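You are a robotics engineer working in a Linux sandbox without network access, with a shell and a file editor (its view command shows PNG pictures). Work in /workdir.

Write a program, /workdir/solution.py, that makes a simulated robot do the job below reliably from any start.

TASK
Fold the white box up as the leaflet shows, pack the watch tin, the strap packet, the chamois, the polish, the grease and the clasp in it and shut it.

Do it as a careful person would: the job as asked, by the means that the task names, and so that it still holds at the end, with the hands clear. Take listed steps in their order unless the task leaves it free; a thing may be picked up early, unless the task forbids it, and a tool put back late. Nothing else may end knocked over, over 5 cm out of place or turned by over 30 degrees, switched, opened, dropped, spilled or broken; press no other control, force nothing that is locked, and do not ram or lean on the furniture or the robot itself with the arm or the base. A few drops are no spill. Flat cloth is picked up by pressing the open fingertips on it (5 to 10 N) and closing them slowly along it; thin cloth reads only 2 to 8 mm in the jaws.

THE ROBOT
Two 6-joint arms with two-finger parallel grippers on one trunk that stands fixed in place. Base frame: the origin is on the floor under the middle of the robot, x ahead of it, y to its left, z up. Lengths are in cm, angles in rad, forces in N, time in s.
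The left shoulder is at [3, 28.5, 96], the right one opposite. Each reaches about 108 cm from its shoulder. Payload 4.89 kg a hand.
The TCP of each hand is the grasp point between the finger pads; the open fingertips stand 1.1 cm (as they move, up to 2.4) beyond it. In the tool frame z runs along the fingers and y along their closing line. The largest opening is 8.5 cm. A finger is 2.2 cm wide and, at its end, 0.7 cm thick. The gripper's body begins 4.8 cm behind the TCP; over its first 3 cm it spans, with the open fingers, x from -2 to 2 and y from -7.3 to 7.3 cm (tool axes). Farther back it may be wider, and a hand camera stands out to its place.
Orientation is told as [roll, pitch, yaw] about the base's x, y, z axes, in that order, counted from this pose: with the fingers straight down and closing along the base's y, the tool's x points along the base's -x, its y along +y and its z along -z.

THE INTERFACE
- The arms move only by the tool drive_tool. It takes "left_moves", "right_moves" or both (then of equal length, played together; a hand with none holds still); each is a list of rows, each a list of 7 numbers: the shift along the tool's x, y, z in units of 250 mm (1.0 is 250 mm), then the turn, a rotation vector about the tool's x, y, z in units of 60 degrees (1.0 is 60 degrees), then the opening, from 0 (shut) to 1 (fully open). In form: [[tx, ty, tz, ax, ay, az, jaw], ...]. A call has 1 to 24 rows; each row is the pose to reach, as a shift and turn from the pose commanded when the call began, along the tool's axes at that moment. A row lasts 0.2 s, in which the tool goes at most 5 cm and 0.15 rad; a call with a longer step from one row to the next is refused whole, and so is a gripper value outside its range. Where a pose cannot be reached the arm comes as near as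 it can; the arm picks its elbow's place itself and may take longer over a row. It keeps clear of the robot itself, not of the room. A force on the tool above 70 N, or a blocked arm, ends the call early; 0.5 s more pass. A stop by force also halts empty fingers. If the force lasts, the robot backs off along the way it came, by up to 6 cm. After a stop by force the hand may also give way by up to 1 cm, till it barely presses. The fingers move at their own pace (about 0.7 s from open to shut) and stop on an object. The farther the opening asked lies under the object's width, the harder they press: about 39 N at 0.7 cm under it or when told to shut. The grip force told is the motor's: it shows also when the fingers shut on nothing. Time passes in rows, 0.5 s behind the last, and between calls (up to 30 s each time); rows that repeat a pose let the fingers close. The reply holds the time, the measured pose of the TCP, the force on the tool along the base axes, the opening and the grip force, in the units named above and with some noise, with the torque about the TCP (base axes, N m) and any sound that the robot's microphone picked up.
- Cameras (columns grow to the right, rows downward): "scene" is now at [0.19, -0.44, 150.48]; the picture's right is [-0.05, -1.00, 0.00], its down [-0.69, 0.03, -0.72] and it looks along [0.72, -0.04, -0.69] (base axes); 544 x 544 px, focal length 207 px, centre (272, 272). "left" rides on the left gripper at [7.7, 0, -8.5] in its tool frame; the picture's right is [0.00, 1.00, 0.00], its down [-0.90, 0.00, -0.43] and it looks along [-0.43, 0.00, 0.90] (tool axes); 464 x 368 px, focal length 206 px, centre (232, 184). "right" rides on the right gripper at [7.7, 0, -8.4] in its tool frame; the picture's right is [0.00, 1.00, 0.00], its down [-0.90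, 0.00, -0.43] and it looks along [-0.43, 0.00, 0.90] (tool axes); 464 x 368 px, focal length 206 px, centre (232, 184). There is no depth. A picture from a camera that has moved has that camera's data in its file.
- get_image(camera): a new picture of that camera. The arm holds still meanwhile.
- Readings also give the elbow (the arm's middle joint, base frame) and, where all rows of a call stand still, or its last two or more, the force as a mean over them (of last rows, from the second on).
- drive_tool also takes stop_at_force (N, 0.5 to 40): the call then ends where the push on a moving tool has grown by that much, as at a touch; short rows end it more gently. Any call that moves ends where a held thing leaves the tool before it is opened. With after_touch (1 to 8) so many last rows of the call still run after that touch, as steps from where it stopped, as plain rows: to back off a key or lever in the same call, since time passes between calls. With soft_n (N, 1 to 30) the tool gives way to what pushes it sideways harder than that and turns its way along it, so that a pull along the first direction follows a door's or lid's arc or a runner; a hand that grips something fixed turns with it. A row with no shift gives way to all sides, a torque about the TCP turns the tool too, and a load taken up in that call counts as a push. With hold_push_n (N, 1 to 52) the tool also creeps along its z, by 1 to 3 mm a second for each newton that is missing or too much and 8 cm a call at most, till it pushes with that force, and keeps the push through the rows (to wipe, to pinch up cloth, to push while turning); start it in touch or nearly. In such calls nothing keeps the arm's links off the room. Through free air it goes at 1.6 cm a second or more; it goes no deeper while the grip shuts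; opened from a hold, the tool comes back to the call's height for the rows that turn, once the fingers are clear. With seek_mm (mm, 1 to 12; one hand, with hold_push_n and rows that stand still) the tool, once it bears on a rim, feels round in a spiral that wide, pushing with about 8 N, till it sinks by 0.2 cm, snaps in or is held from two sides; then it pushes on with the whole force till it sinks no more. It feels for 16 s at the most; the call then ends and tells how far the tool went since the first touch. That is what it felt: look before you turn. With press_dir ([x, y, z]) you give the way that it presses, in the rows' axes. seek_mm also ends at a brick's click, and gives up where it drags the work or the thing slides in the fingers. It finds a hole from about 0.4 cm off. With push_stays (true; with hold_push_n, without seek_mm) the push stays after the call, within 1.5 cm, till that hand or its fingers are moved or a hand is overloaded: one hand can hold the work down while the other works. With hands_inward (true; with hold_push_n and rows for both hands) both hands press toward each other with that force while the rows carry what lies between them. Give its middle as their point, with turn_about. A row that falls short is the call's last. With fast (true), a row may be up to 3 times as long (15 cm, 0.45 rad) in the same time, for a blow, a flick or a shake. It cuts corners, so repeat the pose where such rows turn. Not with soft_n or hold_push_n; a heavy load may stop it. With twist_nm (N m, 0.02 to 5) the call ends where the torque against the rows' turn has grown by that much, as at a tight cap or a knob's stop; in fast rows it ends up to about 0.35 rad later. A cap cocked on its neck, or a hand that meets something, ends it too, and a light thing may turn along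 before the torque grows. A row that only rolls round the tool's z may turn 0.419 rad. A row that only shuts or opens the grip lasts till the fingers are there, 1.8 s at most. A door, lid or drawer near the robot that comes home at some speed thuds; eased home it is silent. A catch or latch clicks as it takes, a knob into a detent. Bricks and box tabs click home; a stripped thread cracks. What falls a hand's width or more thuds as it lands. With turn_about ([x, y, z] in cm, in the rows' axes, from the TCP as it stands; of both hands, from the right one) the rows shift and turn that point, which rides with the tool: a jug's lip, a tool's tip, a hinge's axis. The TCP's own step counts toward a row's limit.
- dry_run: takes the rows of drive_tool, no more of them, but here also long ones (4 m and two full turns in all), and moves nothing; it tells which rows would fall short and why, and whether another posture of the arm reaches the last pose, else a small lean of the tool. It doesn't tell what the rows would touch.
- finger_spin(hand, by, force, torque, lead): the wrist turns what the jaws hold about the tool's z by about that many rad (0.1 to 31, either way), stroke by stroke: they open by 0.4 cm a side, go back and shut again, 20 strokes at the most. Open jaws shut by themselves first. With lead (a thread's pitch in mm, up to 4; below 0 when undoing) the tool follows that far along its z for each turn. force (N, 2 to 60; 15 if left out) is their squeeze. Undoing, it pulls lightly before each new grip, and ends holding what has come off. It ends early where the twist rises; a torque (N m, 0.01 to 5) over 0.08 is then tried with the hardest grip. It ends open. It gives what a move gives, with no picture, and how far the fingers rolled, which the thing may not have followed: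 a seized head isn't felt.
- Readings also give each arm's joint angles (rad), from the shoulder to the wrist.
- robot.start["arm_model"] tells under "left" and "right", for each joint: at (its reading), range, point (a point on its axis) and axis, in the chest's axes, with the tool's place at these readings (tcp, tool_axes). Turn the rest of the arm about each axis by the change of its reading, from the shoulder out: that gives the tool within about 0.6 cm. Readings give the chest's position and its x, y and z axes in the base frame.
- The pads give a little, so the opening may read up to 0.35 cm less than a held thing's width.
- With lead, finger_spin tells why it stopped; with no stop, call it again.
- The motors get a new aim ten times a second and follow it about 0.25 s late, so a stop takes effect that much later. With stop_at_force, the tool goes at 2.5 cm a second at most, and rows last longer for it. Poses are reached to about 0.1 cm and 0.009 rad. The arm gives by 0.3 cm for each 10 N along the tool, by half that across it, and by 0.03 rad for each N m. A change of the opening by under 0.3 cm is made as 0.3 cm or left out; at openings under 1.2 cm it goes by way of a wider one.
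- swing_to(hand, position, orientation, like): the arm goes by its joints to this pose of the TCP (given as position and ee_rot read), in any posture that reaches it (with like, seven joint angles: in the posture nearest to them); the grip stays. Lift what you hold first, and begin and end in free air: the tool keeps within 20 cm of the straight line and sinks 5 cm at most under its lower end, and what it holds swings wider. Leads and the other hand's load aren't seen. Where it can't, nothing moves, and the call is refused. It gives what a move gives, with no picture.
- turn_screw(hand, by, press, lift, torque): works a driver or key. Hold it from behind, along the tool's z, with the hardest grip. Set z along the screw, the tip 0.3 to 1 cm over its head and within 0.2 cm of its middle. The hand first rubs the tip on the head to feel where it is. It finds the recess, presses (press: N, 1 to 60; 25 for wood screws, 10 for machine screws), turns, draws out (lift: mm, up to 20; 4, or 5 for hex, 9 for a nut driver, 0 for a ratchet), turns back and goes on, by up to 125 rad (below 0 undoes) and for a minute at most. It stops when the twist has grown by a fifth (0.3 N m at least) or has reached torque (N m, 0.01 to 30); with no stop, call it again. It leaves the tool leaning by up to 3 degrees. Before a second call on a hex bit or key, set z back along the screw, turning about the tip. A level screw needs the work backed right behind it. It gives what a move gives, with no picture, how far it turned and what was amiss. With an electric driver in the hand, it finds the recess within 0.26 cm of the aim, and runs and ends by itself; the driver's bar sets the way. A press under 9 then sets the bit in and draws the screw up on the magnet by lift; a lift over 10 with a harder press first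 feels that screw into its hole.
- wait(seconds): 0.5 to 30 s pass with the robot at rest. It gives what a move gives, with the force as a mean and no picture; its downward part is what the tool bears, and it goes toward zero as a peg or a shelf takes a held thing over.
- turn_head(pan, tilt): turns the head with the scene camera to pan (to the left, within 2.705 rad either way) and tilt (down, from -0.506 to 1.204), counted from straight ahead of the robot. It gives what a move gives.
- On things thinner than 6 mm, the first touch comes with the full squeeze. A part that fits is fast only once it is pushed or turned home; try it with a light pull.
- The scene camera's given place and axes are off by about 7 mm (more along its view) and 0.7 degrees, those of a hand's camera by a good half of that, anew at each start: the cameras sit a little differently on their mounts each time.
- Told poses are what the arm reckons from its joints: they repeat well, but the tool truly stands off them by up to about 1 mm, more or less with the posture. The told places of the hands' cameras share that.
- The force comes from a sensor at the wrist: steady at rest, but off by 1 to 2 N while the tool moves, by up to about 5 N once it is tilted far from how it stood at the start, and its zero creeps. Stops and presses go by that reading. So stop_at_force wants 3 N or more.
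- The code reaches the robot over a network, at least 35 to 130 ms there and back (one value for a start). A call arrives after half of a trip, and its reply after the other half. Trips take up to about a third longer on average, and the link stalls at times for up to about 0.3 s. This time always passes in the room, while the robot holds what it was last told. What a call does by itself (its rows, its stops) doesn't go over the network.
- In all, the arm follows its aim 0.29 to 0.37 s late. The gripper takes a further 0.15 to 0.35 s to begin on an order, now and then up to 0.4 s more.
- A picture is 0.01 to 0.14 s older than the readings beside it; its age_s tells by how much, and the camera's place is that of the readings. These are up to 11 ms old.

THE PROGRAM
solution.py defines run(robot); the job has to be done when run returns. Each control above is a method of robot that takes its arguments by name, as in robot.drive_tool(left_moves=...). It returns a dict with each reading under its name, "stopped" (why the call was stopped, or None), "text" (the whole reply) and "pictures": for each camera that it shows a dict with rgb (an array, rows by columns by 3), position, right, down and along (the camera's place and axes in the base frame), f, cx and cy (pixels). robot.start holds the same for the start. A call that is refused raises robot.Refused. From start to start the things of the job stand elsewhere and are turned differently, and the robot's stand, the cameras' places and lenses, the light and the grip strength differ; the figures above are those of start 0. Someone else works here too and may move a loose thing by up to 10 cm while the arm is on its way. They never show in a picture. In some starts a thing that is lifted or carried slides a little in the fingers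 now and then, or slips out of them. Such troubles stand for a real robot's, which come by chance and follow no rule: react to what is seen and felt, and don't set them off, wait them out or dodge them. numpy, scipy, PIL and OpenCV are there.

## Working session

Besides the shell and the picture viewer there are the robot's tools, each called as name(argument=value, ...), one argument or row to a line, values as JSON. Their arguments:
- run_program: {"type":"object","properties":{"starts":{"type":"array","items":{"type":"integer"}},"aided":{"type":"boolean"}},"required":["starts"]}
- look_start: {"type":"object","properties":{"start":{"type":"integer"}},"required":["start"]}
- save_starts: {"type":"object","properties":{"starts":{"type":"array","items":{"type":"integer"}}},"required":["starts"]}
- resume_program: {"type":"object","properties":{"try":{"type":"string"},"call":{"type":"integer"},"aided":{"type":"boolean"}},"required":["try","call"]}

Start 0 reads:
t: 0.0
left_position: [68.75, 14.11, 97.44]
left_ee_rot: [0.0, 0.002, 0.0]
left_contact_force: [0.0, 0.0, 0.0]
left_torque: [0.0, 0.0, 0.0]
left_finger_gap: 8.5
left_grasp_force: 0.0
left_joint angles: [0.222, 0.49, 0.0, 1.388, 1.876, 1.571, 0.222]
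left_elbow: [25.38, 36.91, 133.5]
right_position: [50.39, -34.13, 105.26]
right_ee_rot: [0.0, 0.0, 0.0]
right_contact_force: [0.0, 0.0, 0.0]
right_torque: [0.0, 0.0, 0.0]
right_finger_gap: 8.5
right_grasp_force: 0.2
right_joint angles: [-0.126, -0.122, 0.0, 1.918, 1.796, 1.571, -0.126]
right_elbow: [0.89, -40.7, 138.18]
chest position: [0.01, 0.01, 95.98]
chest axes: [[1.0, 0.0, 0.0], [0.0, 1.0, 0.0], [0.0, 0.0, 1.0]]
head pan, tilt: [-0.051, 0.768]
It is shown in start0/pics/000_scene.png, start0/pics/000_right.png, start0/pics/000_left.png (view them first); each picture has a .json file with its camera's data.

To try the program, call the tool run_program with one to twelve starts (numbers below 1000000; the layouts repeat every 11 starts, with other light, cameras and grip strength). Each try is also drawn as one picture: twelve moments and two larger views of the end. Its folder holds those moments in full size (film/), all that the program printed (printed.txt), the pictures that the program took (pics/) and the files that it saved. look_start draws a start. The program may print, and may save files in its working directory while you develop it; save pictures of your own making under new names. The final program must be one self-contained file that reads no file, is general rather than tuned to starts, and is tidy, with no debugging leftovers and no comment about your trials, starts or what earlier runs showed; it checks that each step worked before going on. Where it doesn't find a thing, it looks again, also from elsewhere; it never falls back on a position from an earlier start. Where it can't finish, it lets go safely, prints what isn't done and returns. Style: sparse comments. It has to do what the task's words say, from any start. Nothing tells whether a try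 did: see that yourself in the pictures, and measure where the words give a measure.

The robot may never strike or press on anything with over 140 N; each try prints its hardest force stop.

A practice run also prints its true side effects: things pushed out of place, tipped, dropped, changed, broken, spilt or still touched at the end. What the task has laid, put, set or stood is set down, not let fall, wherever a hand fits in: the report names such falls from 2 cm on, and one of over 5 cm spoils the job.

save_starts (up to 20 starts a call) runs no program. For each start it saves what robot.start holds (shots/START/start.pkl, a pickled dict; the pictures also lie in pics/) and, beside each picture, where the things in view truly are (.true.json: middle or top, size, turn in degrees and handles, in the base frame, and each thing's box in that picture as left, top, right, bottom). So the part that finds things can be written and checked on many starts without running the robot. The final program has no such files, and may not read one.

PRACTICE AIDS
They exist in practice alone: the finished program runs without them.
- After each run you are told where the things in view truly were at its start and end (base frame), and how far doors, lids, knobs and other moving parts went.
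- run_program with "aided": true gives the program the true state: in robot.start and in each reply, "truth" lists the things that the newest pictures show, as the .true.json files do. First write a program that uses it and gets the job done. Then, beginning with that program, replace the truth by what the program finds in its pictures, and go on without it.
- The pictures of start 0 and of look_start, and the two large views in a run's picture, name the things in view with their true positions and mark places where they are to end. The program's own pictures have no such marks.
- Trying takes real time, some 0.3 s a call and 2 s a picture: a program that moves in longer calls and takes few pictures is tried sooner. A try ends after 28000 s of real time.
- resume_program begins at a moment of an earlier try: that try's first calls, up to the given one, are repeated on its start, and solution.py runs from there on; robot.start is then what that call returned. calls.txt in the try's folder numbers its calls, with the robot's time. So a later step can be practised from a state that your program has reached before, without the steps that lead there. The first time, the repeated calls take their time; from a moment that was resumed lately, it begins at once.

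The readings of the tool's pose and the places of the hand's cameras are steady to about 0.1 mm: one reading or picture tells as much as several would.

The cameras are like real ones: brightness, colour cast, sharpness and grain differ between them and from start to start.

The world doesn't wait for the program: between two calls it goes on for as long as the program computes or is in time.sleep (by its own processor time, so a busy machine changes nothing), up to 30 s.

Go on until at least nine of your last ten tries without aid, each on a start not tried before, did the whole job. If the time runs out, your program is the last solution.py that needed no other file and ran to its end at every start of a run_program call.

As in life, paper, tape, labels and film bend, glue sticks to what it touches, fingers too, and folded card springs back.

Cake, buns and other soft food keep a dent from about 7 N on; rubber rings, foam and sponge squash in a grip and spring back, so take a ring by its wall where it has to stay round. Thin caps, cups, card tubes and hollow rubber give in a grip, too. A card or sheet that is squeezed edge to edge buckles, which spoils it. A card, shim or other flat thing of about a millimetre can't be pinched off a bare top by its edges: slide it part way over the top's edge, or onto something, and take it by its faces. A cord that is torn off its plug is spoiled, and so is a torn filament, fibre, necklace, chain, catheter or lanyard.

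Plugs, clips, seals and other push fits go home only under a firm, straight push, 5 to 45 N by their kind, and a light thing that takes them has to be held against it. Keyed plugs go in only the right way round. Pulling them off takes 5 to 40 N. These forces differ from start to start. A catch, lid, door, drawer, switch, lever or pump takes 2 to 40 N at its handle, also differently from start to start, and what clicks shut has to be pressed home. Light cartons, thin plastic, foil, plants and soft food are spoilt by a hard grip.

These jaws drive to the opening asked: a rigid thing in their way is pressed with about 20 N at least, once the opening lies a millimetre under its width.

```bash
cd /workdir; ls -laR . | head -50; cat start0/pics/*.json; nproc; free -g; python3 -c "import cv2, numpy, scipy; print(cv2.__version__, numpy.__version__, scipy.__version__)"
```

```text
.:
total 16
drwxr-xr-x  4 agent agent 4096 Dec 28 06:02 .
drwxr-xr-x 22 root  root  4096 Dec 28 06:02 ..
drwxr-xr-x  2 agent agent 4096 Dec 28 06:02 pics
drwxr-xr-x  3 agent agent 4096 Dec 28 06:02 start0

./pics:
total 8
drwxr-xr-x 2 agent agent 4096 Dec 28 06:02 .
drwxr-xr-x 4 agent agent 4096 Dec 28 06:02 ..

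./start0:
total 12
drwxr-xr-x 3 agent agent 4096 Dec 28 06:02 .
drwxr-xr-x 4 agent agent 4096 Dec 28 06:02 ..
drwxr-xr-x 2 agent agent 4096 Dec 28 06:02 pics

./start0/pics:
total 876
drwxr-xr-x 2 agent agent   4096 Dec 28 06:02 .
drwxr-xr-x 3 agent agent   4096 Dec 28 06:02 ..
-rw-r--r-- 1 agent agent    193 Jan  1  1970 000_left.json
-rw-r--r-- 1 agent agent 242984 Jan  1  1970 000_left.png
-rw-r--r-- 1 agent agent    196 Jan  1  1970 000_right.json
-rw-r--r-- 1 agent agent 245336 Jan  1  1970 000_right.png
-rw-r--r-- 1 agent agent    196 Jan  1  1970 000_scene.json
-rw-r--r-- 1 agent agent 381886 Jan  1  1970 000_scene.png
{"position": [60.93, 14.15, 105.95], "right": [0.0006, 1.0, -0.0001], "down": [0.9033, -0.0005, 0.429], "along": [0.429, -0.0003, -0.9033], "f": 205.9, "cx": 232.0, "cy": 184.0, "age_s": 0.046}{"position": [42.76, -34.06, 113.77], "right": [-0.0002, 1.0, -0.0013], "down": [0.9024, 0.0007, 0.4311], "along": [0.4311, -0.0011, -0.9024], "f": 205.9, "cx": 232.0, "cy": 184.0, "age_s": 0.044}{"position": [0.19, -0.44, 150.48], "right": [-0.0499, -0.9988, 0.0], "down": [-0.6936, 0.0346, -0.7196], "along": [0.7187, -0.0359, -0.6944], "f": 207.3, "cx": 272.0, "cy": 272.0, "age_s": 0.044}2
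               total        used        free      shared  buff/cache   available
Mem:               3           0           3           0           0           3
Swap:              0           0           0
4.12.0 2.3.5 1.16.1
```

View /workdir/start0/pics/000_scene.png

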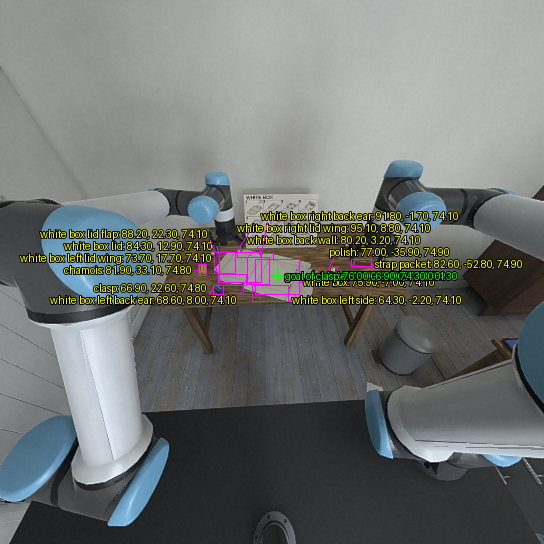

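View /workdir/start0/pics/000_right.png

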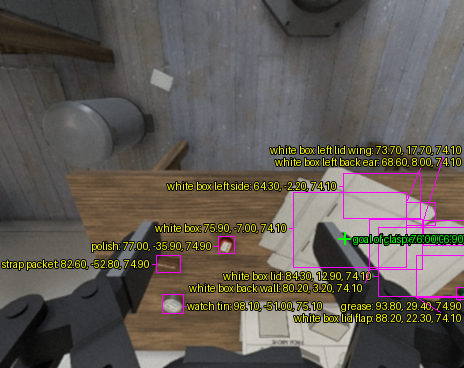

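View /workdir/start0/pics/000_left.png

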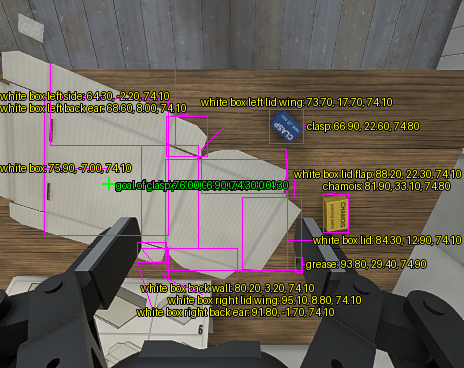

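save_starts(
  starts=[0,1,2,3,4,5,6,7,8,9,10],
)

```text
shots/0: start.pkl, pics/000_scene.true.json, pics/000_right.true.json, pics/000_left.true.json
shots/1: start.pkl, pics/000_scene.true.json, pics/000_right.true.json, pics/000_left.true.json
shots/2: start.pkl, pics/000_scene.true.json, pics/000_right.true.json, pics/000_left.true.json
shots/3: start.pkl, pics/000_scene.true.json, pics/000_right.true.json, pics/000_left.true.json
shots/4: start.pkl, pics/000_scene.true.json, pics/000_right.true.json, pics/000_left.true.json
shots/5: start.pkl, pics/000_scene.true.json, pics/000_right.true.json, pics/000_left.true.json
shots/6: start.pkl, pics/000_scene.true.json, pics/000_right.true.json, pics/000_left.true.json
shots/7: start.pkl, pics/000_scene.true.json, pics/000_right.true.json, pics/000_left.true.json
shots/8: start.pkl, pics/000_scene.true.json, pics/000_right.true.json, pics/000_left.true.json
shots/9: start.pkl, pics/000_scene.true.json, pics/000_right.true.json, pics/000_left.true.json
shots/10: start.pkl, pics/000_scene.true.json, pics/000_right.true.json, pics/000_left.true.json
```

```bash
cd /workdir; ls -la shots/0 shots/0/pics; cat shots/0/pics/000_scene.true.json; echo; cat shots/0/pics/000_left.true.json; echo;  cat shots/0/pics/000_right.true.json; python3 -c "
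import pickle
d=pickle.load(open('shots/0/start.pkl','rb'))
for k,v in d.items():
    if k=='pictures':
        for c,p in v.items(): print(c,{a:(b if a!='rgb' else b.shape) for a,b in p.items()})
    else: print(k, v)
"
```

```text
shots/0:
total 1888
drwxr-xr-x  3 agent agent    4096 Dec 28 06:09 .
drwxr-xr-x 13 agent agent    4096 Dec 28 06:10 ..
drwxr-xr-x  2 agent agent    4096 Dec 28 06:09 pics
-rw-r--r--  1 agent agent 1917005 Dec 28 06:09 start.pkl

shots/0/pics:
total 860
drwxr-xr-x 2 agent agent   4096 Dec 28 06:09 .
drwxr-xr-x 3 agent agent   4096 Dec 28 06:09 ..
-rw-r--r-- 1 agent agent    193 Jan  1  1970 000_left.json
-rw-r--r-- 1 agent agent 224500 Jan  1  1970 000_left.png
-rw-r--r-- 1 agent agent   2949 Jan  1  1970 000_left.true.json
-rw-r--r-- 1 agent agent    196 Jan  1  1970 000_right.json
-rw-r--r-- 1 agent agent 237896 Jan  1  1970 000_right.png
-rw-r--r-- 1 agent agent   2924 Jan  1  1970 000_right.true.json
-rw-r--r-- 1 agent agent    196 Jan  1  1970 000_scene.json
-rw-r--r-- 1 agent agent 380514 Jan  1  1970 000_scene.png
-rw-r--r-- 1 agent agent   2982 Jan  1  1970 000_scene.true.json
{"time_s": 0.0, "things": [{"name": "white box", "centre": [75.9, -7.0, 74.1], "size": [20.3, 17.3, 0.3], "yaw": -23.0, "tilt": 0, "foot_top_z": [74.0, 74.3], "box": [255, 259, 299, 294]}, {"name": "watch tin", "centre": [98.1, -51.0, 75.1], "size": [5.4, 5.4, 2.1], "yaw": 47.0, "tilt": 0, "foot_top_z": [74.0, 76.1]}, {"name": "white box inside", "top": [76.0, -6.9, 74.3], "size": [17.6, 13.6], "yaw": -23.0}, {"name": "strap packet", "centre": [82.6, -52.8, 74.9], "size": [10.0, 2.8, 1.8], "yaw": 75.0, "tilt": 0, "foot_top_z": [74.0, 75.8], "box": [351, 259, 371, 266]}, {"name": "chamois", "centre": [81.9, 33.1, 74.8], "size": [6.2, 3.6, 1.7], "yaw": 13.0, "tilt":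 0, "foot_top_z": [74.0, 75.7], "box": [198, 264, 206, 275]}, {"name": "polish", "centre": [77.0, -35.9, 74.9], "size": [3.8, 3.8, 1.7], "yaw": -19.0, "tilt": 0, "foot_top_z": [74.0, 75.7], "box": [329, 267, 337, 274]}, {"name": "grease", "centre": [93.8, 29.4, 74.9], "size": [3.4, 3.4, 1.7], "yaw": 21.0, "tilt": 0, "foot_top_z": [74.0, 75.7]}, {"name": "clasp", "centre": [66.9, 22.6, 74.8], "size": [4.0, 2.6, 1.7], "yaw": -130.0, "tilt": 0, "foot_top_z": [74.0, 75.7], "box": [213, 285, 223, 294]}, {"name": "white box left back ear", "centre": [68.6, 8.0, 74.1], "handles": [[70.3, 9.5, 74.1]], "moves": "turns", "axis": [0.92, -0.39, 0.0], "pivot": [67.5, 5.5, 74.1], "now": 0.0, "shut_open": [90.0, 0.0], "box": [243, 282, 255, 291]}, {"name": "white box left lid wing", "centre": [73.7, 17.7, 74.1], "handles": [[72.9, 19.2, 74.1]], "moves": "turns", "axis": [0.39, 0.92, 0.0], "pivot": [75.3, 16.7, 74.1], "now": 0.0, "shut_open": [90.0, 0.0], "box": [218, 274, 246, 285]}, {"name": "white box lid", "centre": [84.3, 12.9, 74.1], "moves": "turns", "axis": [0.92, -0.39, 0.0], "pivot": [81.1, 5.4, 74.1], "now": 0.0, "shut_open": [90.0, 0.0], "box": [219, 252, 261, 282]}, {"name": "white box back wall", "centre": [80.2, 3.2, 74.1], "moves": "turns", "axis": [0.92, -0.39, 0.0], "pivot": [79.3, 1.0, 74.1], "now": -0.0, "shut_open": [90.0, 0.0], "box": [247, 257, 269, 284]}, {"name": "white box left side", "centre": [64.3, -2.2, 74.1], "moves": "turns", "axis": [0.39, 0.92, 0.0], "pivot": [66.6, -3.1, 74.1], "now": 0.0, "shut_open": [90.0, 0.0], "box": [252, 285, 288, 301]}, {"name": "white box lid flap", "centre": [88.2, 22.3, 74.1], "handles": [[88.6, 23.4, 74.1]], "moves": "turns", "axis": [0.92, -0.39, 0.0], "pivot": [87.4, 20.4, 74.1], "now": 0.0, "shut_open": [90.0, 0.0], "box":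 [214, 252, 235, 273]}, {"name": "white box right lid wing", "centre": [95.1, 8.8, 74.1], "handles": [[96.7, 9.3, 74.1]], "moves": "turns", "axis": [-0.39, -0.92, 0.0], "pivot": [93.2, 9.2, 74.1], "now": 0.0, "shut_open": [90.0, 0.0], "box": [237, 249, 260, 257]}, {"name": "white box right back ear", "centre": [91.8, -1.7, 74.1], "handles": [[92.2, 0.4, 74.1]], "moves": "turns", "axis": [0.92, -0.39, 0.0], "pivot": [90.8, -4.2, 74.1], "now": 0.0, "shut_open": [90.0, 0.0], "box": [261, 253, 273, 259]}]}
{"time_s": 0.0, "things": [{"name": "white box", "centre": [75.9, -7.0, 74.1], "size": [20.3, 17.3, 0.3], "yaw": -23.0, "tilt": 0, "foot_top_z": [74.0, 74.3], "box": [44, 98, 168, 235]}, {"name": "watch tin", "centre": [98.1, -51.0, 75.1], "size": [5.4, 5.4, 2.1], "yaw": 47.0, "tilt": 0, "foot_top_z": [74.0, 76.1]}, {"name": "white box inside", "top": [76.0, -6.9, 74.3], "size": [17.6, 13.6], "yaw": -23.0}, {"name": "strap packet", "centre": [82.6, -52.8, 74.9], "size": [10.0, 2.8, 1.8], "yaw": 75.0, "tilt": 0, "foot_top_z": [74.0, 75.8]}, {"name": "chamois", "centre": [81.9, 33.1, 74.8], "size": [6.2, 3.6, 1.7], "yaw": 13.0, "tilt": 0, "foot_top_z": [74.0, 75.7], "box": [323, 194, 348, 232]}, {"name": "polish", "centre": [77.0, -35.9, 74.9], "size": [3.8, 3.8, 1.7], "yaw": -19.0, "tilt": 0, "foot_top_z": [74.0, 75.7]}, {"name": "grease", "centre": [93.8, 29.4, 74.9], "size": [3.4, 3.4, 1.7], "yaw": 21.0, "tilt": 0, "foot_top_z": [74.0, 75.7], "box": [295, 257, 302, 272]}, {"name": "clasp", "centre": [66.9, 22.6, 74.8], "size": [4.0, 2.6, 1.7], "yaw": -130.0, "tilt": 0, "foot_top_z": [74.0, 75.7], "box": [269, 109, 303, 143]}, {"name": "white box left back ear", "centre": [68.6, 8.0, 74.1], "handles": [[70.3, 9.5, 74.1]], "moves": "turns", "axis": [0.92, -0.39, 0.0], "pivot":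 [67.5, 5.5, 74.1], "now": 0.0, "shut_open": [90.0, 0.0], "box": [166, 116, 207, 156]}, {"name": "white box left lid wing", "centre": [73.7, 17.7, 74.1], "handles": [[72.9, 19.2, 74.1]], "moves": "turns", "axis": [0.39, 0.92, 0.0], "pivot": [75.3, 16.7, 74.1], "now": 0.0, "shut_open": [90.0, 0.0], "box": [201, 149, 286, 193]}, {"name": "white box lid", "centre": [84.3, 12.9, 74.1], "moves": "turns", "axis": [0.92, -0.39, 0.0], "pivot": [81.1, 5.4, 74.1], "now": 0.0, "shut_open": [90.0, 0.0], "box": [165, 159, 287, 270]}, {"name": "white box back wall", "centre": [80.2, 3.2, 74.1], "moves": "turns", "axis": [0.92, -0.39, 0.0], "pivot": [79.3, 1.0, 74.1], "now": -0.0, "shut_open": [90.0, 0.0], "box": [141, 145, 198, 248]}, {"name": "white box left side", "centre": [64.3, -2.2, 74.1], "moves": "turns", "axis": [0.39, 0.92, 0.0], "pivot": [66.6, -3.1, 74.1], "now": 0.0, "shut_open": [90.0, 0.0], "box": [50, 63, 175, 145]}, {"name": "white box lid flap", "centre": [88.2, 22.3, 74.1], "handles": [[88.6, 23.4, 74.1]], "moves": "turns", "axis": [0.92, -0.39, 0.0], "pivot": [87.4, 20.4, 74.1], "now": 0.0, "shut_open": [90.0, 0.0], "box": [242, 197, 301, 270]}, {"name": "white box right lid wing", "centre": [95.1, 8.8, 74.1], "handles": [[96.7, 9.3, 74.1]], "moves": "turns", "axis": [-0.39, -0.92, 0.0], "pivot": [93.2, 9.2, 74.1], "now": 0.0, "shut_open": [90.0, 0.0], "box": [168, 248, 237, 279]}, {"name": "white box right back ear", "centre": [91.8, -1.7, 74.1], "handles": [[92.2, 0.4, 74.1]], "moves": "turns", "axis": [0.92, -0.39, 0.0], "pivot": [90.8, -4.2, 74.1], "now": 0.0, "shut_open": [90.0, 0.0], "box": [137, 242, 166, 262]}]}
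{"time_s": 0.0, "things": [{"name": "white box", "centre": [75.9, -7.0, 74.1], "size": [20.3, 17.3, 0.3], "yaw": -23.0, "tilt": 0, "foot_top_z": [74.0, 74.3], "box": [293, 192, 406, 267]}, {"name": "watch tin", "centre": [98.1, -51.0, 75.1], "size": [5.4, 5.4, 2.1], "yaw": 47.0, "tilt": 0, "foot_top_z": [74.0, 76.1], "box": [162, 294, 183, 313]}, {"name": "white box inside", "top": [76.0, -6.9, 74.3], "size": [17.6, 13.6], "yaw": -23.0}, {"name": "strap packet", "centre": [82.6, -52.8, 74.9], "size": [10.0, 2.8, 1.8], "yaw": 75.0, "tilt": 0, "foot_top_z": [74.0, 75.8], "box": [156, 255, 180, 272]}, {"name": "chamois", "centre": [81.9, 33.1, 74.8], "size": [6.2, 3.6, 1.7], "yaw": 13.0, "tilt": 0, "foot_top_z": [74.0, 75.7]}, {"name": "polish", "centre": [77.0, -35.9, 74.9], "size": [3.8, 3.8, 1.7], "yaw": -19.0, "tilt": 0, "foot_top_z": [74.0, 75.7], "box": [218, 236, 234, 253]}, {"name": "grease", "centre": [93.8, 29.4, 74.9], "size": [3.4, 3.4, 1.7], "yaw": 21.0, "tilt": 0, "foot_top_z": [74.0, 75.7], "box": [456, 287, 464, 299]}, {"name": "clasp", "centre": [66.9, 22.6, 74.8], "size": [4.0, 2.6, 1.7], "yaw": -130.0, "tilt": 0, "foot_top_z": [74.0, 75.7]}, {"name": "white box left back ear", "centre": [68.6, 8.0, 74.1], "handles": [[70.3, 9.5, 74.1]], "moves": "turns", "axis": [0.92, -0.39, 0.0], "pivot": [67.5, 5.5, 74.1], "now": 0.0, "shut_open": [90.0, 0.0], "box": [406, 202, 435, 225]}, {"name": "white box left lid wing", "centre": [73.7, 17.7, 74.1], "handles": [[72.9, 19.2, 74.1]], "moves": "turns", "axis": [0.39, 0.92, 0.0], "pivot": [75.3, 16.7, 74.1], "now": 0.0, "shut_open": [90.0, 0.0], "box": [423, 220, 464, 245]}, {"name": "white box lid", "centre": [84.3, 12.9, 74.1], "moves": "turns", "axis": [0.92, -0.39, 0.0], "pivot": [81.1, 5.4, 74.1], "now": 0.0, "shut_open":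 [90.0, 0.0], "box": [378, 227, 464, 296]}, {"name": "white box back wall", "centre": [80.2, 3.2, 74.1], "moves": "turns", "axis": [0.92, -0.39, 0.0], "pivot": [79.3, 1.0, 74.1], "now": -0.0, "shut_open": [90.0, 0.0], "box": [369, 219, 422, 269]}, {"name": "white box left side", "centre": [64.3, -2.2, 74.1], "moves": "turns", "axis": [0.39, 0.92, 0.0], "pivot": [66.6, -3.1, 74.1], "now": 0.0, "shut_open": [90.0, 0.0], "box": [343, 173, 420, 218]}, {"name": "white box lid flap", "centre": [88.2, 22.3, 74.1], "handles": [[88.6, 23.4, 74.1]], "moves": "turns", "axis": [0.92, -0.39, 0.0], "pivot": [87.4, 20.4, 74.1], "now": 0.0, "shut_open": [90.0, 0.0], "box": [416, 255, 464, 297]}, {"name": "white box right lid wing", "centre": [95.1, 8.8, 74.1], "handles": [[96.7, 9.3, 74.1]], "moves": "turns", "axis": [-0.39, -0.92, 0.0], "pivot": [93.2, 9.2, 74.1], "now": 0.0, "shut_open": [90.0, 0.0]}, {"name": "white box right back ear", "centre": [91.8, -1.7, 74.1], "handles": [[92.2, 0.4, 74.1]], "moves": "turns", "axis": [0.92, -0.39, 0.0], "pivot": [90.8, -4.2, 74.1], "now": 0.0, "shut_open": [90.0, 0.0]}]}stopped None
text t: 0.0
left_position: [68.75, 14.11, 97.44]
left_ee_rot: [0.0, 0.002, 0.0]
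left_contact_force: [0.0, 0.0, 0.0]
left_torque: [0.0, 0.0, 0.0]
left_finger_gap: 8.5
left_grasp_force: 0.0
left_joint angles: [0.222, 0.49, 0.0, 1.388, 1.876, 1.571, 0.222]
left_elbow: [25.38, 36.91, 133.5]
right_position: [50.39, -34.13, 105.26]
right_ee_rot: [0.0, 0.0, 0.0]
right_contact_force: [0.0, 0.0, 0.0]
right_torque: [0.0, 0.0, 0.0]
right_finger_gap: 8.5
right_grasp_force: 0.2
right_joint angles: [-0.126, -0.122, 0.0, 1.918, 1.796, 1.571, -0.126]
right_elbow: [0.89, -40.7, 138.18]
chest position: [0.01, 0.01, 95.98]
chest axes: [[1.0, 0.0, 0.0], [0.0, 1.0, 0.0], [0.0, 0.0, 1.0]]
head pan, tilt: [-0.051, 0.768]
t 0.0
left_position [68.75, 14.11, 97.44]
left_ee_rot [0.0, 0.002, 0.0]
left_contact_force [0.0, 0.0, 0.0]
left_torque [0.0, 0.0, 0.0]
left_finger_gap 8.5
left_grasp_force 0.0
left_joint angles [0.222, 0.49, 0.0, 1.388, 1.876, 1.571, 0.222]
left_elbow [25.38, 36.91, 133.5]
right_position [50.39, -34.13, 105.26]
right_ee_rot [0.0, 0.0, 0.0]
right_contact_force [0.0, 0.0, 0.0]
right_torque [0.0, 0.0, 0.0]
right_finger_gap 8.5
right_grasp_force 0.2
right_joint angles [-0.126, -0.122, 0.0, 1.918, 1.796, 1.571, -0.126]
right_elbow [0.89, -40.7, 138.18]
chest position [0.01, 0.01, 95.98]
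chest axes [[1.0, 0.0, 0.0], [0.0, 1.0, 0.0], [0.0, 0.0, 1.0]]
head pan, tilt [-0.051, 0.768]
scene {'position': array([  0.19,  -0.44, 150.48]), 'right': array([-0.0499, -0.9988,  0.    ]), 'down': array([-0.6936,  0.0346, -0.7196]), 'along': array([ 0.7187, -0.0359, -0.6944]), 'f': 207.3, 'cx': 272.0, 'cy': 272.0, 'age_s': 0.044, 'rgb': (544, 544, 3)}
right {'position': array([ 42.76, -34.06, 113.77]), 'right': array([-2.0e-04,  1.0e+00, -1.3e-03]), 'down': array([9.024e-01, 7.000e-04, 4.311e-01]), 'along': array([ 0.4311, -0.0011, -0.9024]), 'f': 205.9, 'cx': 232.0, 'cy': 184.0, 'age_s': 0.044, 'rgb': (368, 464, 3)}
left {'position': array([ 60.93,  14.15, 105.95]), 'right': array([ 6.e-04,  1.e+00, -1.e-04]), 'down': array([ 9.033e-01, -5.000e-04,  4.290e-01]), 'along': array([ 4.290e-01, -3.000e-04, -9.033e-01]), 'f': 205.9, 'cx': 232.0, 'cy': 184.0, 'age_s': 0.046, 'rgb': (368, 464, 3)}
arm_model {'left': {'at': [0.22201, 0.49009, 0.0, 1.38754, 1.87623, 1.57132, 0.22131], 'range': [[-2.96706, 2.96706], [-1.65806, 1.95477], [0.0, 0.0], [0.03491, 2.86234], [-1.15192, 4.76475], [-2.96706, 2.96706], [-3.05433, 3.05433]], 'point': [[6.0, 42.0, 0.0], [2.96, 28.54, 0.0], [2.96, 28.54, 0.0], [25.36, 36.91, 37.5], [61.81, 28.68, 25.65], [59.02, 16.29, 25.65], [68.76, 14.1, 15.63]], 'axis': [[0.0, 0.0, -1.0], [0.2202, 0.9755, 0.0], [0.0, 0.0, 0.0], [0.2202, 0.9755, 0.0], [-0.2202, -0.9755, 0.0], [0.9755, -0.2202, -0.0015], [0.0014, -0.0008, 1.0]], 'slides': [False, False, False, False, False, False, False], 'tcp': [68.74, 14.11, 1.43], 'tool_axes': [[-1.0, 0.0007, 0.0014], [0.0007, 1.0, 0.0008], [-0.0014, 0.0008, -1.0]]}, 'right': {'at': [-0.12619, -0.12252, 0.0, 1.91794, 1.79594, 1.57149, -0.12601], 'range': [[-2.96706, 2.96706], [-1.65806, 1.95477], [0.0, 0.0], [0.03491, 2.86234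], [-1.15192, 4.76475], [-2.96706, 2.96706], [-3.05433, 3.05433]], 'point': [[6.0, -42.0, 0.0], [7.74, -28.31, 0.0], [7.74, -28.31, 0.0], [0.93, -40.65, 42.18], [38.84, -45.46, 33.45], [40.44, -32.86, 33.45], [50.37, -34.13, 23.46]], 'axis': [[0.0, 0.0, 1.0], [0.1259, 0.992, 0.0], [0.0, 0.0, 0.0], [0.1259, 0.992, 0.0], [-0.1259, -0.992, 0.0], [-0.992, 0.1259, -0.0006], [0.0005, -0.0008, -1.0]], 'slides': [False, False, False, False, False, False, False], 'tcp': [50.38, -34.14, 9.25], 'tool_axes': [[-1.0, 0.0002, -0.0005], [0.0002, 1.0, -0.0008], [0.0005, -0.0008, -1.0]]}}
```

```bash
cd /workdir; mkdir -p tmp; cat > tmp/mont.py <<'E'
import pickle, numpy as np, cv2, json
ims=[]
for s in range(11):
    d=pickle.load(open(f'shots/{s}/start.pkl','rb'))
    im=d['pictures']['scene']['rgb'][170:340,150:400]
    im=cv2.resize(im,None,fx=2,fy=2,interpolation=cv2.INTER_CUBIC)
    cv2.putText(im,str(s),(5,20),0,0.7,(255,0,0),2)
    ims.append(im)
    t=json.load(open(f'shots/{s}/pics/000_scene.true.json'))
    print(s, d['left_position'], d['right_position'], d['head pan, tilt'], d['chest position'], d['pictures']['scene']['f'], d['pictures']['left']['f'])
    for th in t['things']:
        if 'size' in th: print('   ',th['name'],th.get('centre',th.get('top')),th['size'],th['yaw'], th.get('foot_top_z'))
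ims.append(np.zeros_like(ims[0]))
M=np.vstack([np.hstack(ims[i*3:i*3+3]) for i in range(4)])
cv2.imwrite('tmp/m.png',M[:,:,::-1])
E
python3 tmp/mont.py
```

```text
0 [68.75, 14.11, 97.44] [50.39, -34.13, 105.26] [-0.051, 0.768] [0.01, 0.01, 95.98] 207.3 205.9
    white box [75.9, -7.0, 74.1] [20.3, 17.3, 0.3] -23.0 [74.0, 74.3]
    watch tin [98.1, -51.0, 75.1] [5.4, 5.4, 2.1] 47.0 [74.0, 76.1]
    white box inside [76.0, -6.9, 74.3] [17.6, 13.6] -23.0 None
    strap packet [82.6, -52.8, 74.9] [10.0, 2.8, 1.8] 75.0 [74.0, 75.8]
    chamois [81.9, 33.1, 74.8] [6.2, 3.6, 1.7] 13.0 [74.0, 75.7]
    polish [77.0, -35.9, 74.9] [3.8, 3.8, 1.7] -19.0 [74.0, 75.7]
    grease [93.8, 29.4, 74.9] [3.4, 3.4, 1.7] 21.0 [74.0, 75.7]
    clasp [66.9, 22.6, 74.8] [4.0, 2.6, 1.7] -130.0 [74.0, 75.7]
1 [64.98, 28.53, 101.15] [57.32, -28.16, 99.63] [-0.072, 0.613] [-0.0, -0.0, 95.99] 274.9 205.9
    white box [79.3, -3.1, 74.1] [20.3, 17.3, 0.3] -17.0 [74.0, 74.3]
    watch tin [102.9, -35.8, 75.1] [5.4, 5.4, 2.1] 122.0 [74.0, 76.1]
    white box inside [79.4, -2.9, 74.3] [17.6, 13.6] -17.0 None
    strap packet [63.5, -35.0, 74.9] [10.0, 2.8, 1.8] -87.0 [74.0, 75.8]
    chamois [91.0, 44.4, 74.8] [6.2, 3.6, 1.7] -1.0 [74.0, 75.7]
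    polish [84.2, -29.7, 74.9] [3.8, 3.8, 1.7] -79.0 [74.0, 75.7]
    grease [97.3, 32.4, 74.9] [3.4, 3.4, 1.7] -74.0 [74.0, 75.7]
    clasp [81.0, 41.1, 74.8] [4.0, 2.6, 1.7] 172.0 [74.0, 75.7]
2 [57.59, 28.33, 107.25] [38.2, -61.91, 102.03] [0.021, 0.74] [0.01, -0.01, 95.99] 268.6 205.9
    white box [82.4, -6.3, 74.1] [20.3, 17.3, 0.3] 31.0 [74.0, 74.3]
    watch tin [78.4, -31.2, 75.1] [5.4, 5.4, 2.1] -5.0 [74.0, 76.1]
    white box inside [82.3, -6.2, 74.3] [17.6, 13.6] 31.0 None
    strap packet [79.3, -42.6, 74.9] [10.0, 2.8, 1.8] -50.0 [74.0, 75.8]
    chamois [72.8, 32.1, 74.8] [6.2, 3.6, 1.7] -79.0 [74.0, 75.7]
    polish [90.6, -36.3, 74.9] [3.8, 3.8, 1.7] 71.0 [74.0, 75.7]
    grease [82.8, 50.7, 74.9] [3.4, 3.4, 1.7] -53.0 [74.0, 75.7]
    clasp [78.2, 39.6, 74.8] [4.0, 2.6, 1.7] -70.0 [74.0, 75.7]
    ink pad [33.5, -86.2, 76.8] [11.0, 14.4, 1.6] 180.0 [76.0, 77.6]
    rubber stamp [22.5, -92.0, 79.9] [6.2, 3.2, 7.8] 180.0 [76.0, 83.8]
3 [51.15, 22.89, 99.99] [62.4, -32.37, 105.31] [0.019, 0.939] [-0.01, 0.02, 95.99] 256.8 205.9
    white box [79.3, -10.2, 74.1] [20.3, 17.3, 0.3] 12.0 [74.0, 74.3]
    watch tin [97.5, -44.2, 75.1] [5.4, 5.4, 2.1] -96.0 [74.0, 76.1]
    white box inside [79.3, -10.0, 74.3] [17.6, 13.6] 12.0 None
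    strap packet [82.0, -37.4, 74.9] [10.0, 2.8, 1.8] 64.0 [74.0, 75.8]
    chamois [95.8, 23.7, 74.8] [6.2, 3.6, 1.7] -155.0 [74.0, 75.7]
    polish [62.0, -10.2, 74.9] [3.8, 3.8, 1.7] -176.0 [74.0, 75.7]
    grease [76.6, 43.3, 74.9] [3.4, 3.4, 1.7] 162.0 [74.0, 75.7]
    clasp [75.6, 29.5, 74.8] [4.0, 2.6, 1.7] -126.0 [74.0, 75.7]
4 [53.89, 15.69, 99.4] [68.19, -28.27, 100.46] [0.005, 0.771] [0.0, -0.01, 95.99] 216.2 205.9
    white box [80.7, -9.0, 74.1] [20.3, 17.3, 0.3] -11.0 [74.0, 74.3]
    watch tin [93.6, -30.7, 75.1] [5.4, 5.4, 2.1] 118.0 [74.0, 76.1]
    white box inside [80.7, -8.9, 74.3] [17.6, 13.6] -11.0 None
    strap packet [76.3, -36.2, 74.9] [10.0, 2.8, 1.8] 7.0 [74.0, 75.8]
    chamois [92.9, 36.3, 74.8] [6.2, 3.6, 1.7] -180.0 [74.0, 75.7]
    polish [91.5, -42.2, 74.9] [3.8, 3.8, 1.7] 163.0 [74.0, 75.7]
    grease [70.0, 37.4, 74.9] [3.4, 3.4, 1.7] -24.0 [74.0, 75.7]
    clasp [66.6, 12.9, 74.8] [4.0, 2.6, 1.7] -37.0 [74.0, 75.7]
5 [69.31, 33.5, 97.38] [60.51, -26.92, 97.32] [0.03, 0.77] [-0.01, 0.01, 96.0] 238.9 205.9
    white box [78.4, 0.1, 74.1] [20.3, 17.3, 0.3] -14.0 [74.0, 74.3]
    watch tin [94.3, -27.8, 75.1] [5.4, 5.4, 2.1] -13.0 [74.0, 76.1]
    white box inside [78.5, 0.3, 74.3] [17.6, 13.6] -14.0 None
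    strap packet [79.2, -29.9, 74.9] [10.0, 2.8, 1.8] 124.0 [74.0, 75.8]
    chamois [92.4, 44.6, 74.8] [6.2, 3.6, 1.7] 43.0 [74.0, 75.7]
    polish [69.9, -30.1, 74.9] [3.8, 3.8, 1.7] -115.0 [74.0, 75.7]
    grease [100.0, 31.4, 74.9] [3.4, 3.4, 1.7] -34.0 [74.0, 75.7]
    clasp [67.0, 23.3, 74.8] [4.0, 2.6, 1.7] 156.0 [74.0, 75.7]
6 [53.73, 16.12, 99.96] [61.41, -21.04, 99.03] [-0.012, 0.654] [0.01, 0.01, 96.01] 266.9 205.9
    white box [79.2, -5.7, 74.1] [20.3, 17.3, 0.3] -6.0 [74.0, 74.3]
    watch tin [74.2, -40.2, 75.1] [5.4, 5.4, 2.1] -82.0 [74.0, 76.1]
    white box inside [79.2, -5.5, 74.3] [17.6, 13.6] -6.0 None
    strap packet [96.9, -36.1, 74.9] [10.0, 2.8, 1.8] -95.0 [74.0, 75.8]
    chamois [81.0, 47.2, 74.8] [6.2, 3.6, 1.7] 127.0 [74.0, 75.7]
    polish [73.4, -31.4, 74.9] [3.8, 3.8, 1.7] 178.0 [74.0, 75.7]
    grease [87.7, 30.2, 74.9] [3.4, 3.4, 1.7] 180.0 [74.0, 75.7]
    clasp [69.9, 29.9, 74.8] [4.0, 2.6, 1.7] -81.0 [74.0, 75.7]
7 [42.66, 55.34, 109.13] [54.73, -41.5, 107.68] [-0.18, 0.733] [0.02, -0.0, 96.01] 246.2 205.9
    white box [80.0, -16.5, 74.1] [20.3, 17.3, 0.3] 20.0 [74.0, 74.3]
    watch tin [69.3, -40.9, 75.1] [5.4, 5.4, 2.1] 115.0 [74.0, 76.1]
    white box inside [79.9, -16.4, 74.3] [17.6, 13.6] 20.0 None
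    strap packet [89.1, -53.3, 74.9] [10.0, 2.8, 1.8] 77.0 [74.0, 75.8]
    chamois [86.5, 20.1, 74.8] [6.2, 3.6, 1.7] 157.0 [74.0, 75.7]
    polish [94.5, -39.4, 74.9] [3.8, 3.8, 1.7] 37.0 [74.0, 75.7]
    grease [94.9, 4.8, 74.9] [3.4, 3.4, 1.7] -38.0 [74.0, 75.7]
    clasp [84.6, 27.1, 74.8] [4.0, 2.6, 1.7] -130.0 [74.0, 75.7]
8 [68.3, 41.34, 103.04] [61.04, -23.08, 98.39] [-0.047, 0.714] [-0.02, -0.0, 96.0] 244.0 205.9
    white box [82.5, 1.3, 74.1] [20.3, 17.3, 0.3] -4.0 [74.0, 74.3]
    watch tin [97.3, -32.3, 75.1] [5.4, 5.4, 2.1] -63.0 [74.0, 76.1]
    white box inside [82.5, 1.4, 74.3] [17.6, 13.6] -4.0 None
    strap packet [72.4, -22.6, 74.9] [10.0, 2.8, 1.8] 122.0 [74.0, 75.8]
    chamois [91.1, 51.3, 74.8] [6.2, 3.6, 1.7] 62.0 [74.0, 75.7]
    polish [66.3, -37.6, 74.9] [3.8, 3.8, 1.7] 45.0 [74.0, 75.7]
    grease [82.1, 40.0, 74.9] [3.4, 3.4, 1.7] -2.0 [74.0, 75.7]
    clasp [72.7, 37.4, 74.8] [4.0, 2.6, 1.7] -96.0 [74.0, 75.7]
9 [54.96, 10.99, 107.19] [37.84, -65.63, 98.7] [-0.201, 0.878] [-0.0, -0.02, 96.0] 228.7 205.9
    white box [79.4, -11.5, 74.1] [20.3, 17.3, 0.3] 161.0 [74.0, 74.3]
    watch tin [93.8, -41.9, 75.1] [5.4, 5.4, 2.1] 161.0 [74.0, 76.1]
    white box inside [79.4, -11.6, 74.3] [17.6, 13.6] 161.0 None
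    strap packet [78.9, -52.5, 74.9] [10.0, 2.8, 1.8] 118.0 [74.0, 75.8]
    chamois [88.3, 31.0, 74.8] [6.2, 3.6, 1.7] -20.0 [74.0, 75.7]
    polish [98.1, -49.2, 74.9] [3.8, 3.8, 1.7] -106.0 [74.0, 75.7]
    grease [108.5, 15.1, 74.9] [3.4, 3.4, 1.7] -146.0 [74.0, 75.7]
    clasp [69.7, 30.8, 74.8] [4.0, 2.6, 1.7] -128.0 [74.0, 75.7]
    ink pad [33.5, -96.2, 76.8] [11.0, 14.4, 1.6] 180.0 [76.0, 77.6]
    rubber stamp [22.5, -102.0, 79.9] [6.2, 3.2, 7.8] 180.0 [76.0, 83.8]
10 [58.72, 11.33, 104.57] [54.97, -49.99, 106.65] [-0.22, 1.005] [0.0, -0.01, 95.99] 208.0 205.9
    white box [75.4, -19.4, 74.1] [20.3, 17.3, 0.3] -17.0 [74.0, 74.3]
    watch tin [67.9, -44.4, 75.1] [5.4, 5.4, 2.1] -146.0 [74.0, 76.1]
    white box inside [75.4, -19.2, 74.3] [17.6, 13.6] -17.0 None
    strap packet [72.5, -56.9, 74.9] [10.0, 2.8, 1.8] -100.0 [74.0, 75.8]
    chamois [88.2, 30.7, 74.8] [6.2, 3.6, 1.7] -138.0 [74.0, 75.7]
    polish [65.2, -55.4, 74.9] [3.8, 3.8, 1.7] -154.0 [74.0, 75.7]
    grease [76.2, 19.5, 74.9] [3.4, 3.4, 1.7] -161.0 [74.0, 75.7]
    clasp [64.4, 3.2, 74.8] [4.0, 2.6, 1.7] 140.0 [74.0, 75.7]
```

View /workdir/tmp/m.png

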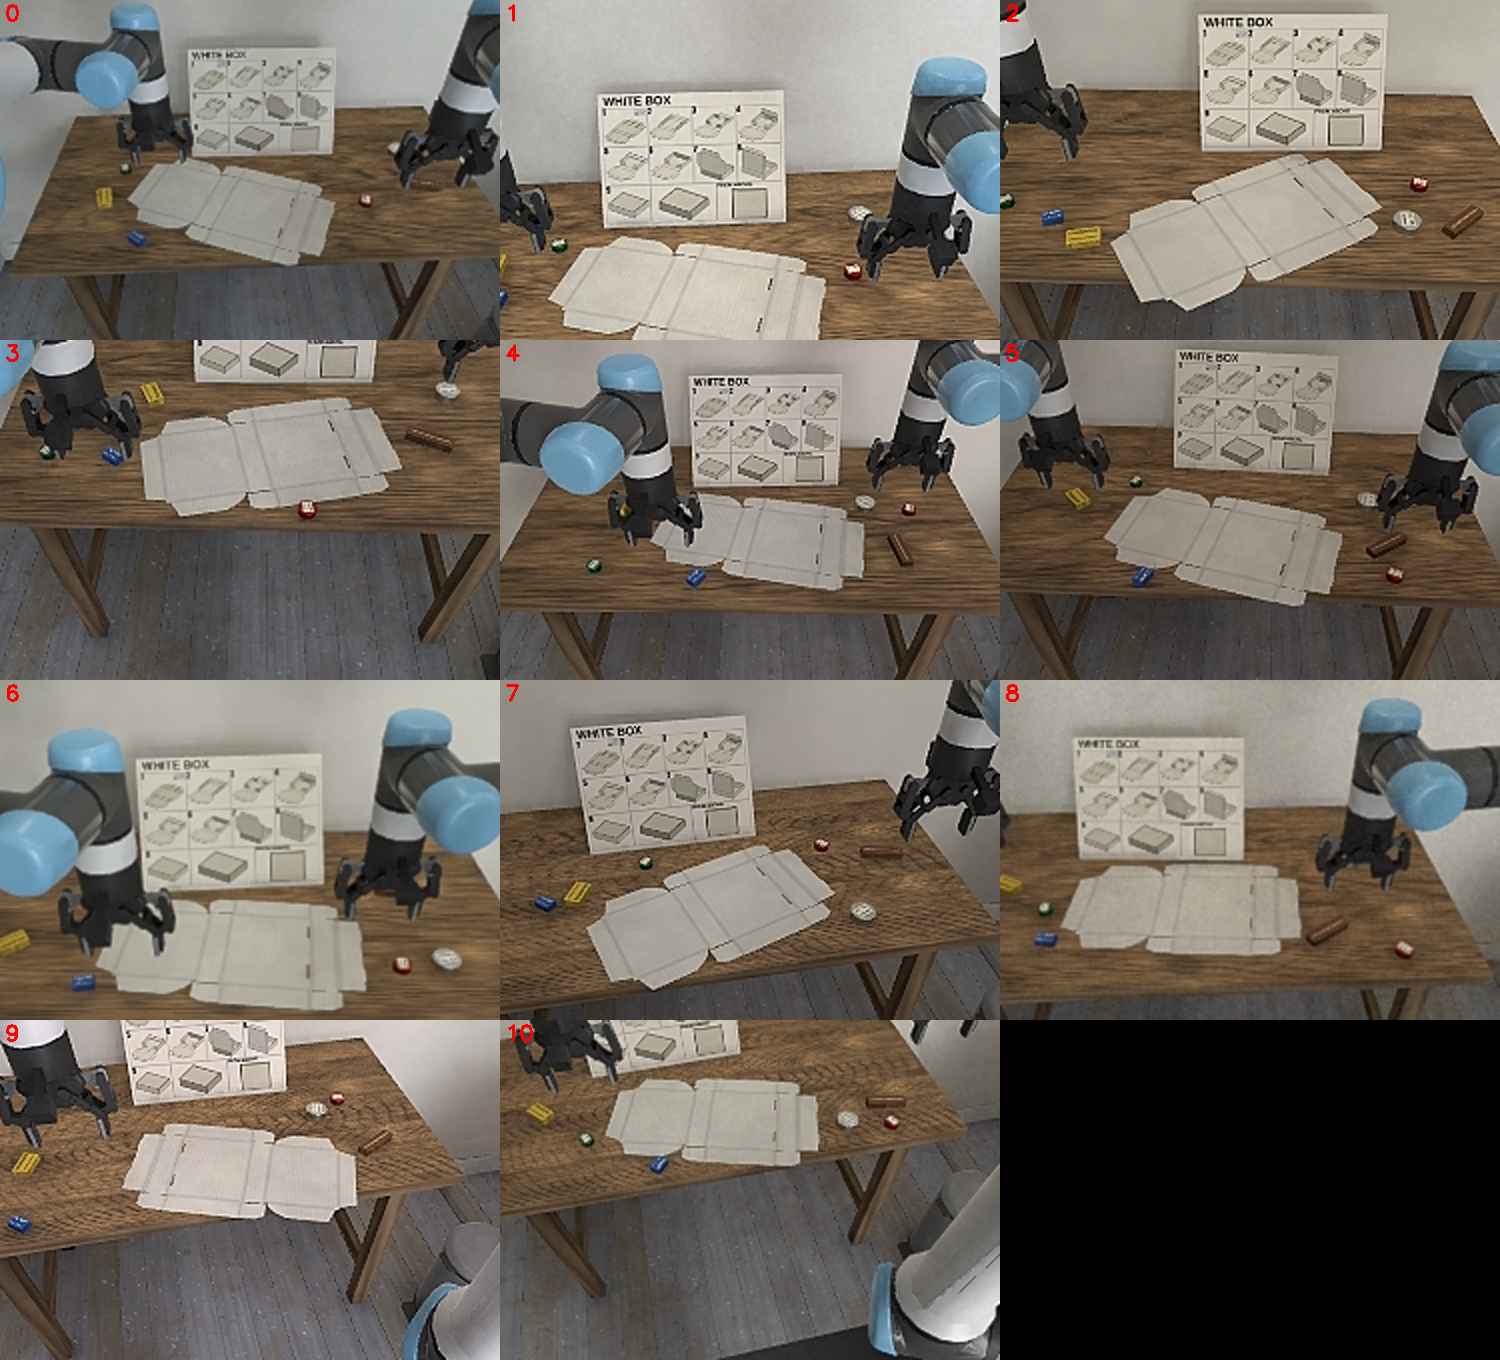

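```bash
cd /workdir; mkdir -p dev; cat > dev/base.py <<'E'
import numpy as np, cv2, pickle, json
from scipy.spatial.transform import Rotation as Rot

R0 = np.diag([-1.0, 1.0, -1.0])
def rpy2R(e): return Rot.from_euler('xyz', e).as_matrix() @ R0
def R2rpy(R): return Rot.from_matrix(R @ R0).as_euler('xyz')
def rv(v): return Rot.from_rotvec(np.asarray(v, float)).as_matrix()

class Rig:
    def __init__(s, robot):
        s.r = robot; s.last = robot.start; s.pose = {}; s.jaw = {}
        for h in ('left', 'right'):
            s.sync(h); s.jaw[h] = min(1, s.last[h + '_finger_gap'] / 8.5)
        s.n = 0
    def sync(s, h):
        s.pose[h] = (np.array(s.last[h + '_position'], float), rpy2R(s.last[h + '_ee_rot']))
    def play(s, paths, **kw):
        n = max(len(p) for p in paths.values())
        for i in range(0, n, 24):
            args = {}
            for h, p in paths.items():
                p = (list(p) + [p[-1]] * (n - len(p)))[i:i + 24]
                p0, Q = s.pose[h]
                args[h + '_moves'] = [list(map(float, [*(Q.T @ (a - p0) / 25), *(Rot.from_matrix(Q.T @ R).as_rotvec() / (np.pi / 3)), j])) for a, R, j in p]
                s.pose[h] = (p[-1][0], p[-1][1]); s.jaw[h] = p[-1][2]
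            s.last = s.r.drive_tool(**args, **kw)
            if s.last['stopped']:
                print('STOPPED', s.last['stopped'])
                for h in paths: s.sync(h)
                break
        return s.last
    def line(s, h, p, R=None, jaw=None, step=4.0, astep=0.13, frm=None):
        p0, Q, j0 = frm if frm else (*s.pose[h], s.jaw[h])
        p = np.array(p, float); R = Q if R is None else R; jaw = j0 if jaw is None else jaw
        w = Rot.from_matrix(R @ Q.T).as_rotvec()
        n = max(1, int(np.ceil(max(np.linalg.norm(p - p0) / step, np.linalg.norm(w) / astep))))
        return [(p0 + (p - p0) * k / n, rv(w * k / n) @ Q, jaw) for k in range(1, n + 1)]
    def go(s, h, p, R=None, jaw=None, step=4.0, **kw):
        return s.play({h: s.line(h, p, R, jaw, step)}, **kw)
    def pic(s, cam, name=None):
        s.last = s.r.get_image(camera=cam)
        p = s.last['pictures'][cam]
        if name: pickle.dump((p, s.last.get('truth')), open(name + '.pkl', 'wb'))
        return p
E
cat > dev/t1.py <<'E'
def run(robot):
    g = Rig(robot)
    print(dir(robot))
    print(robot.start.get('truth'))
    r = g.go('left', [70, 30, 105], rpy2R([0,0,0]))
    print(r['text']); print(r.keys())
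    r = g.go('right', [60, -35, 105], rpy2R([0,0,0]))
    for k,(p,e) in enumerate([([80,0,105],[0,-0.5,0]),([88,0,98],[0,-0.6,0]),([92,8,98],[0,-0.6,0]),([92,-8,98],[0,-0.6,0]),([92,8,90],[0,-0.6,0]),([92,-8,90],[0,-0.6,0]),
          ([84,0,104],[0,0.44,0]),([80,-12,92],[0,0.44,0]),([88,15,92],[0,0.44,0])]):
        r = g.go('left', p, rpy2R(e))
        print(r['left_position'], r['left_ee_rot'])
        g.pic('left', f'v{k}')
    print(g.last['text'])
    g.go('left', [70, 30, 105], rpy2R([0,0,0]))
    g.pic('scene','s')
E
cat dev/base.py dev/t1.py > solution.py
python3 - <<'E'
import pickle, numpy as np
d=pickle.load(open('/workdir/shots/0/start.pkl','rb'))
p=d['pictures']['scene']
for u,v in [(247,248),(316,247),(185,228),(155,306),(380,300)]:
    r=p['along']+p['right']*(u-272)/p['f']+p['down']*(v-272)/p['f']
    print(p['position']+r*(74-p['position'][2])/r[2])
E
```

```text
[100.94104766   9.64083358  74.        ]
[ 99.84719034 -32.16780637  74.        ]
[125.41013414  52.63994411  74.        ]
[59.78913621 49.78235342 74.        ]
[ 58.06410032 -53.73137555  74.        ]
```

```bash
cd /workdir; cat > dev/t1.py <<'E'
def run(robot):
    g = Rig(robot)
    print(dir(robot))
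    print(robot.start.get('truth'))
    r = g.go('left', [65, 35, 105], rpy2R([0,0,0]))
    print(r['text']); print(r.keys())
    for k,(p,e) in enumerate([([80,-11,100],[0,-0.6,0]),([92,-1,98],[0,-0.6,0]),([92,-11,98],[0,-0.6,0]),([92,-21,98],[0,-0.6,0]),([92,-21,88],[0,-0.6,0]),([92,-11,88],[0,-0.6,0]),([92,-1,88],[0,-0.6,0]),
          ([84,0,104],[0,0.44,0]),([78,-16,88],[0,0.44,0]),([84,-2,88],[0,0.44,0]),([88,15,88],[0,0.44,0])]):
        r = g.go('right', p, rpy2R(e))
        print(r['right_position'], r['right_ee_rot'])
        g.pic('right', f'v{k}')
    print(g.last['text'])
    g.go('right', [65, -35, 105], rpy2R([0,0,0]))
    g.pic('scene','s')
E
cat dev/base.py dev/t1.py > solution.py
```

```text
(no output)
```

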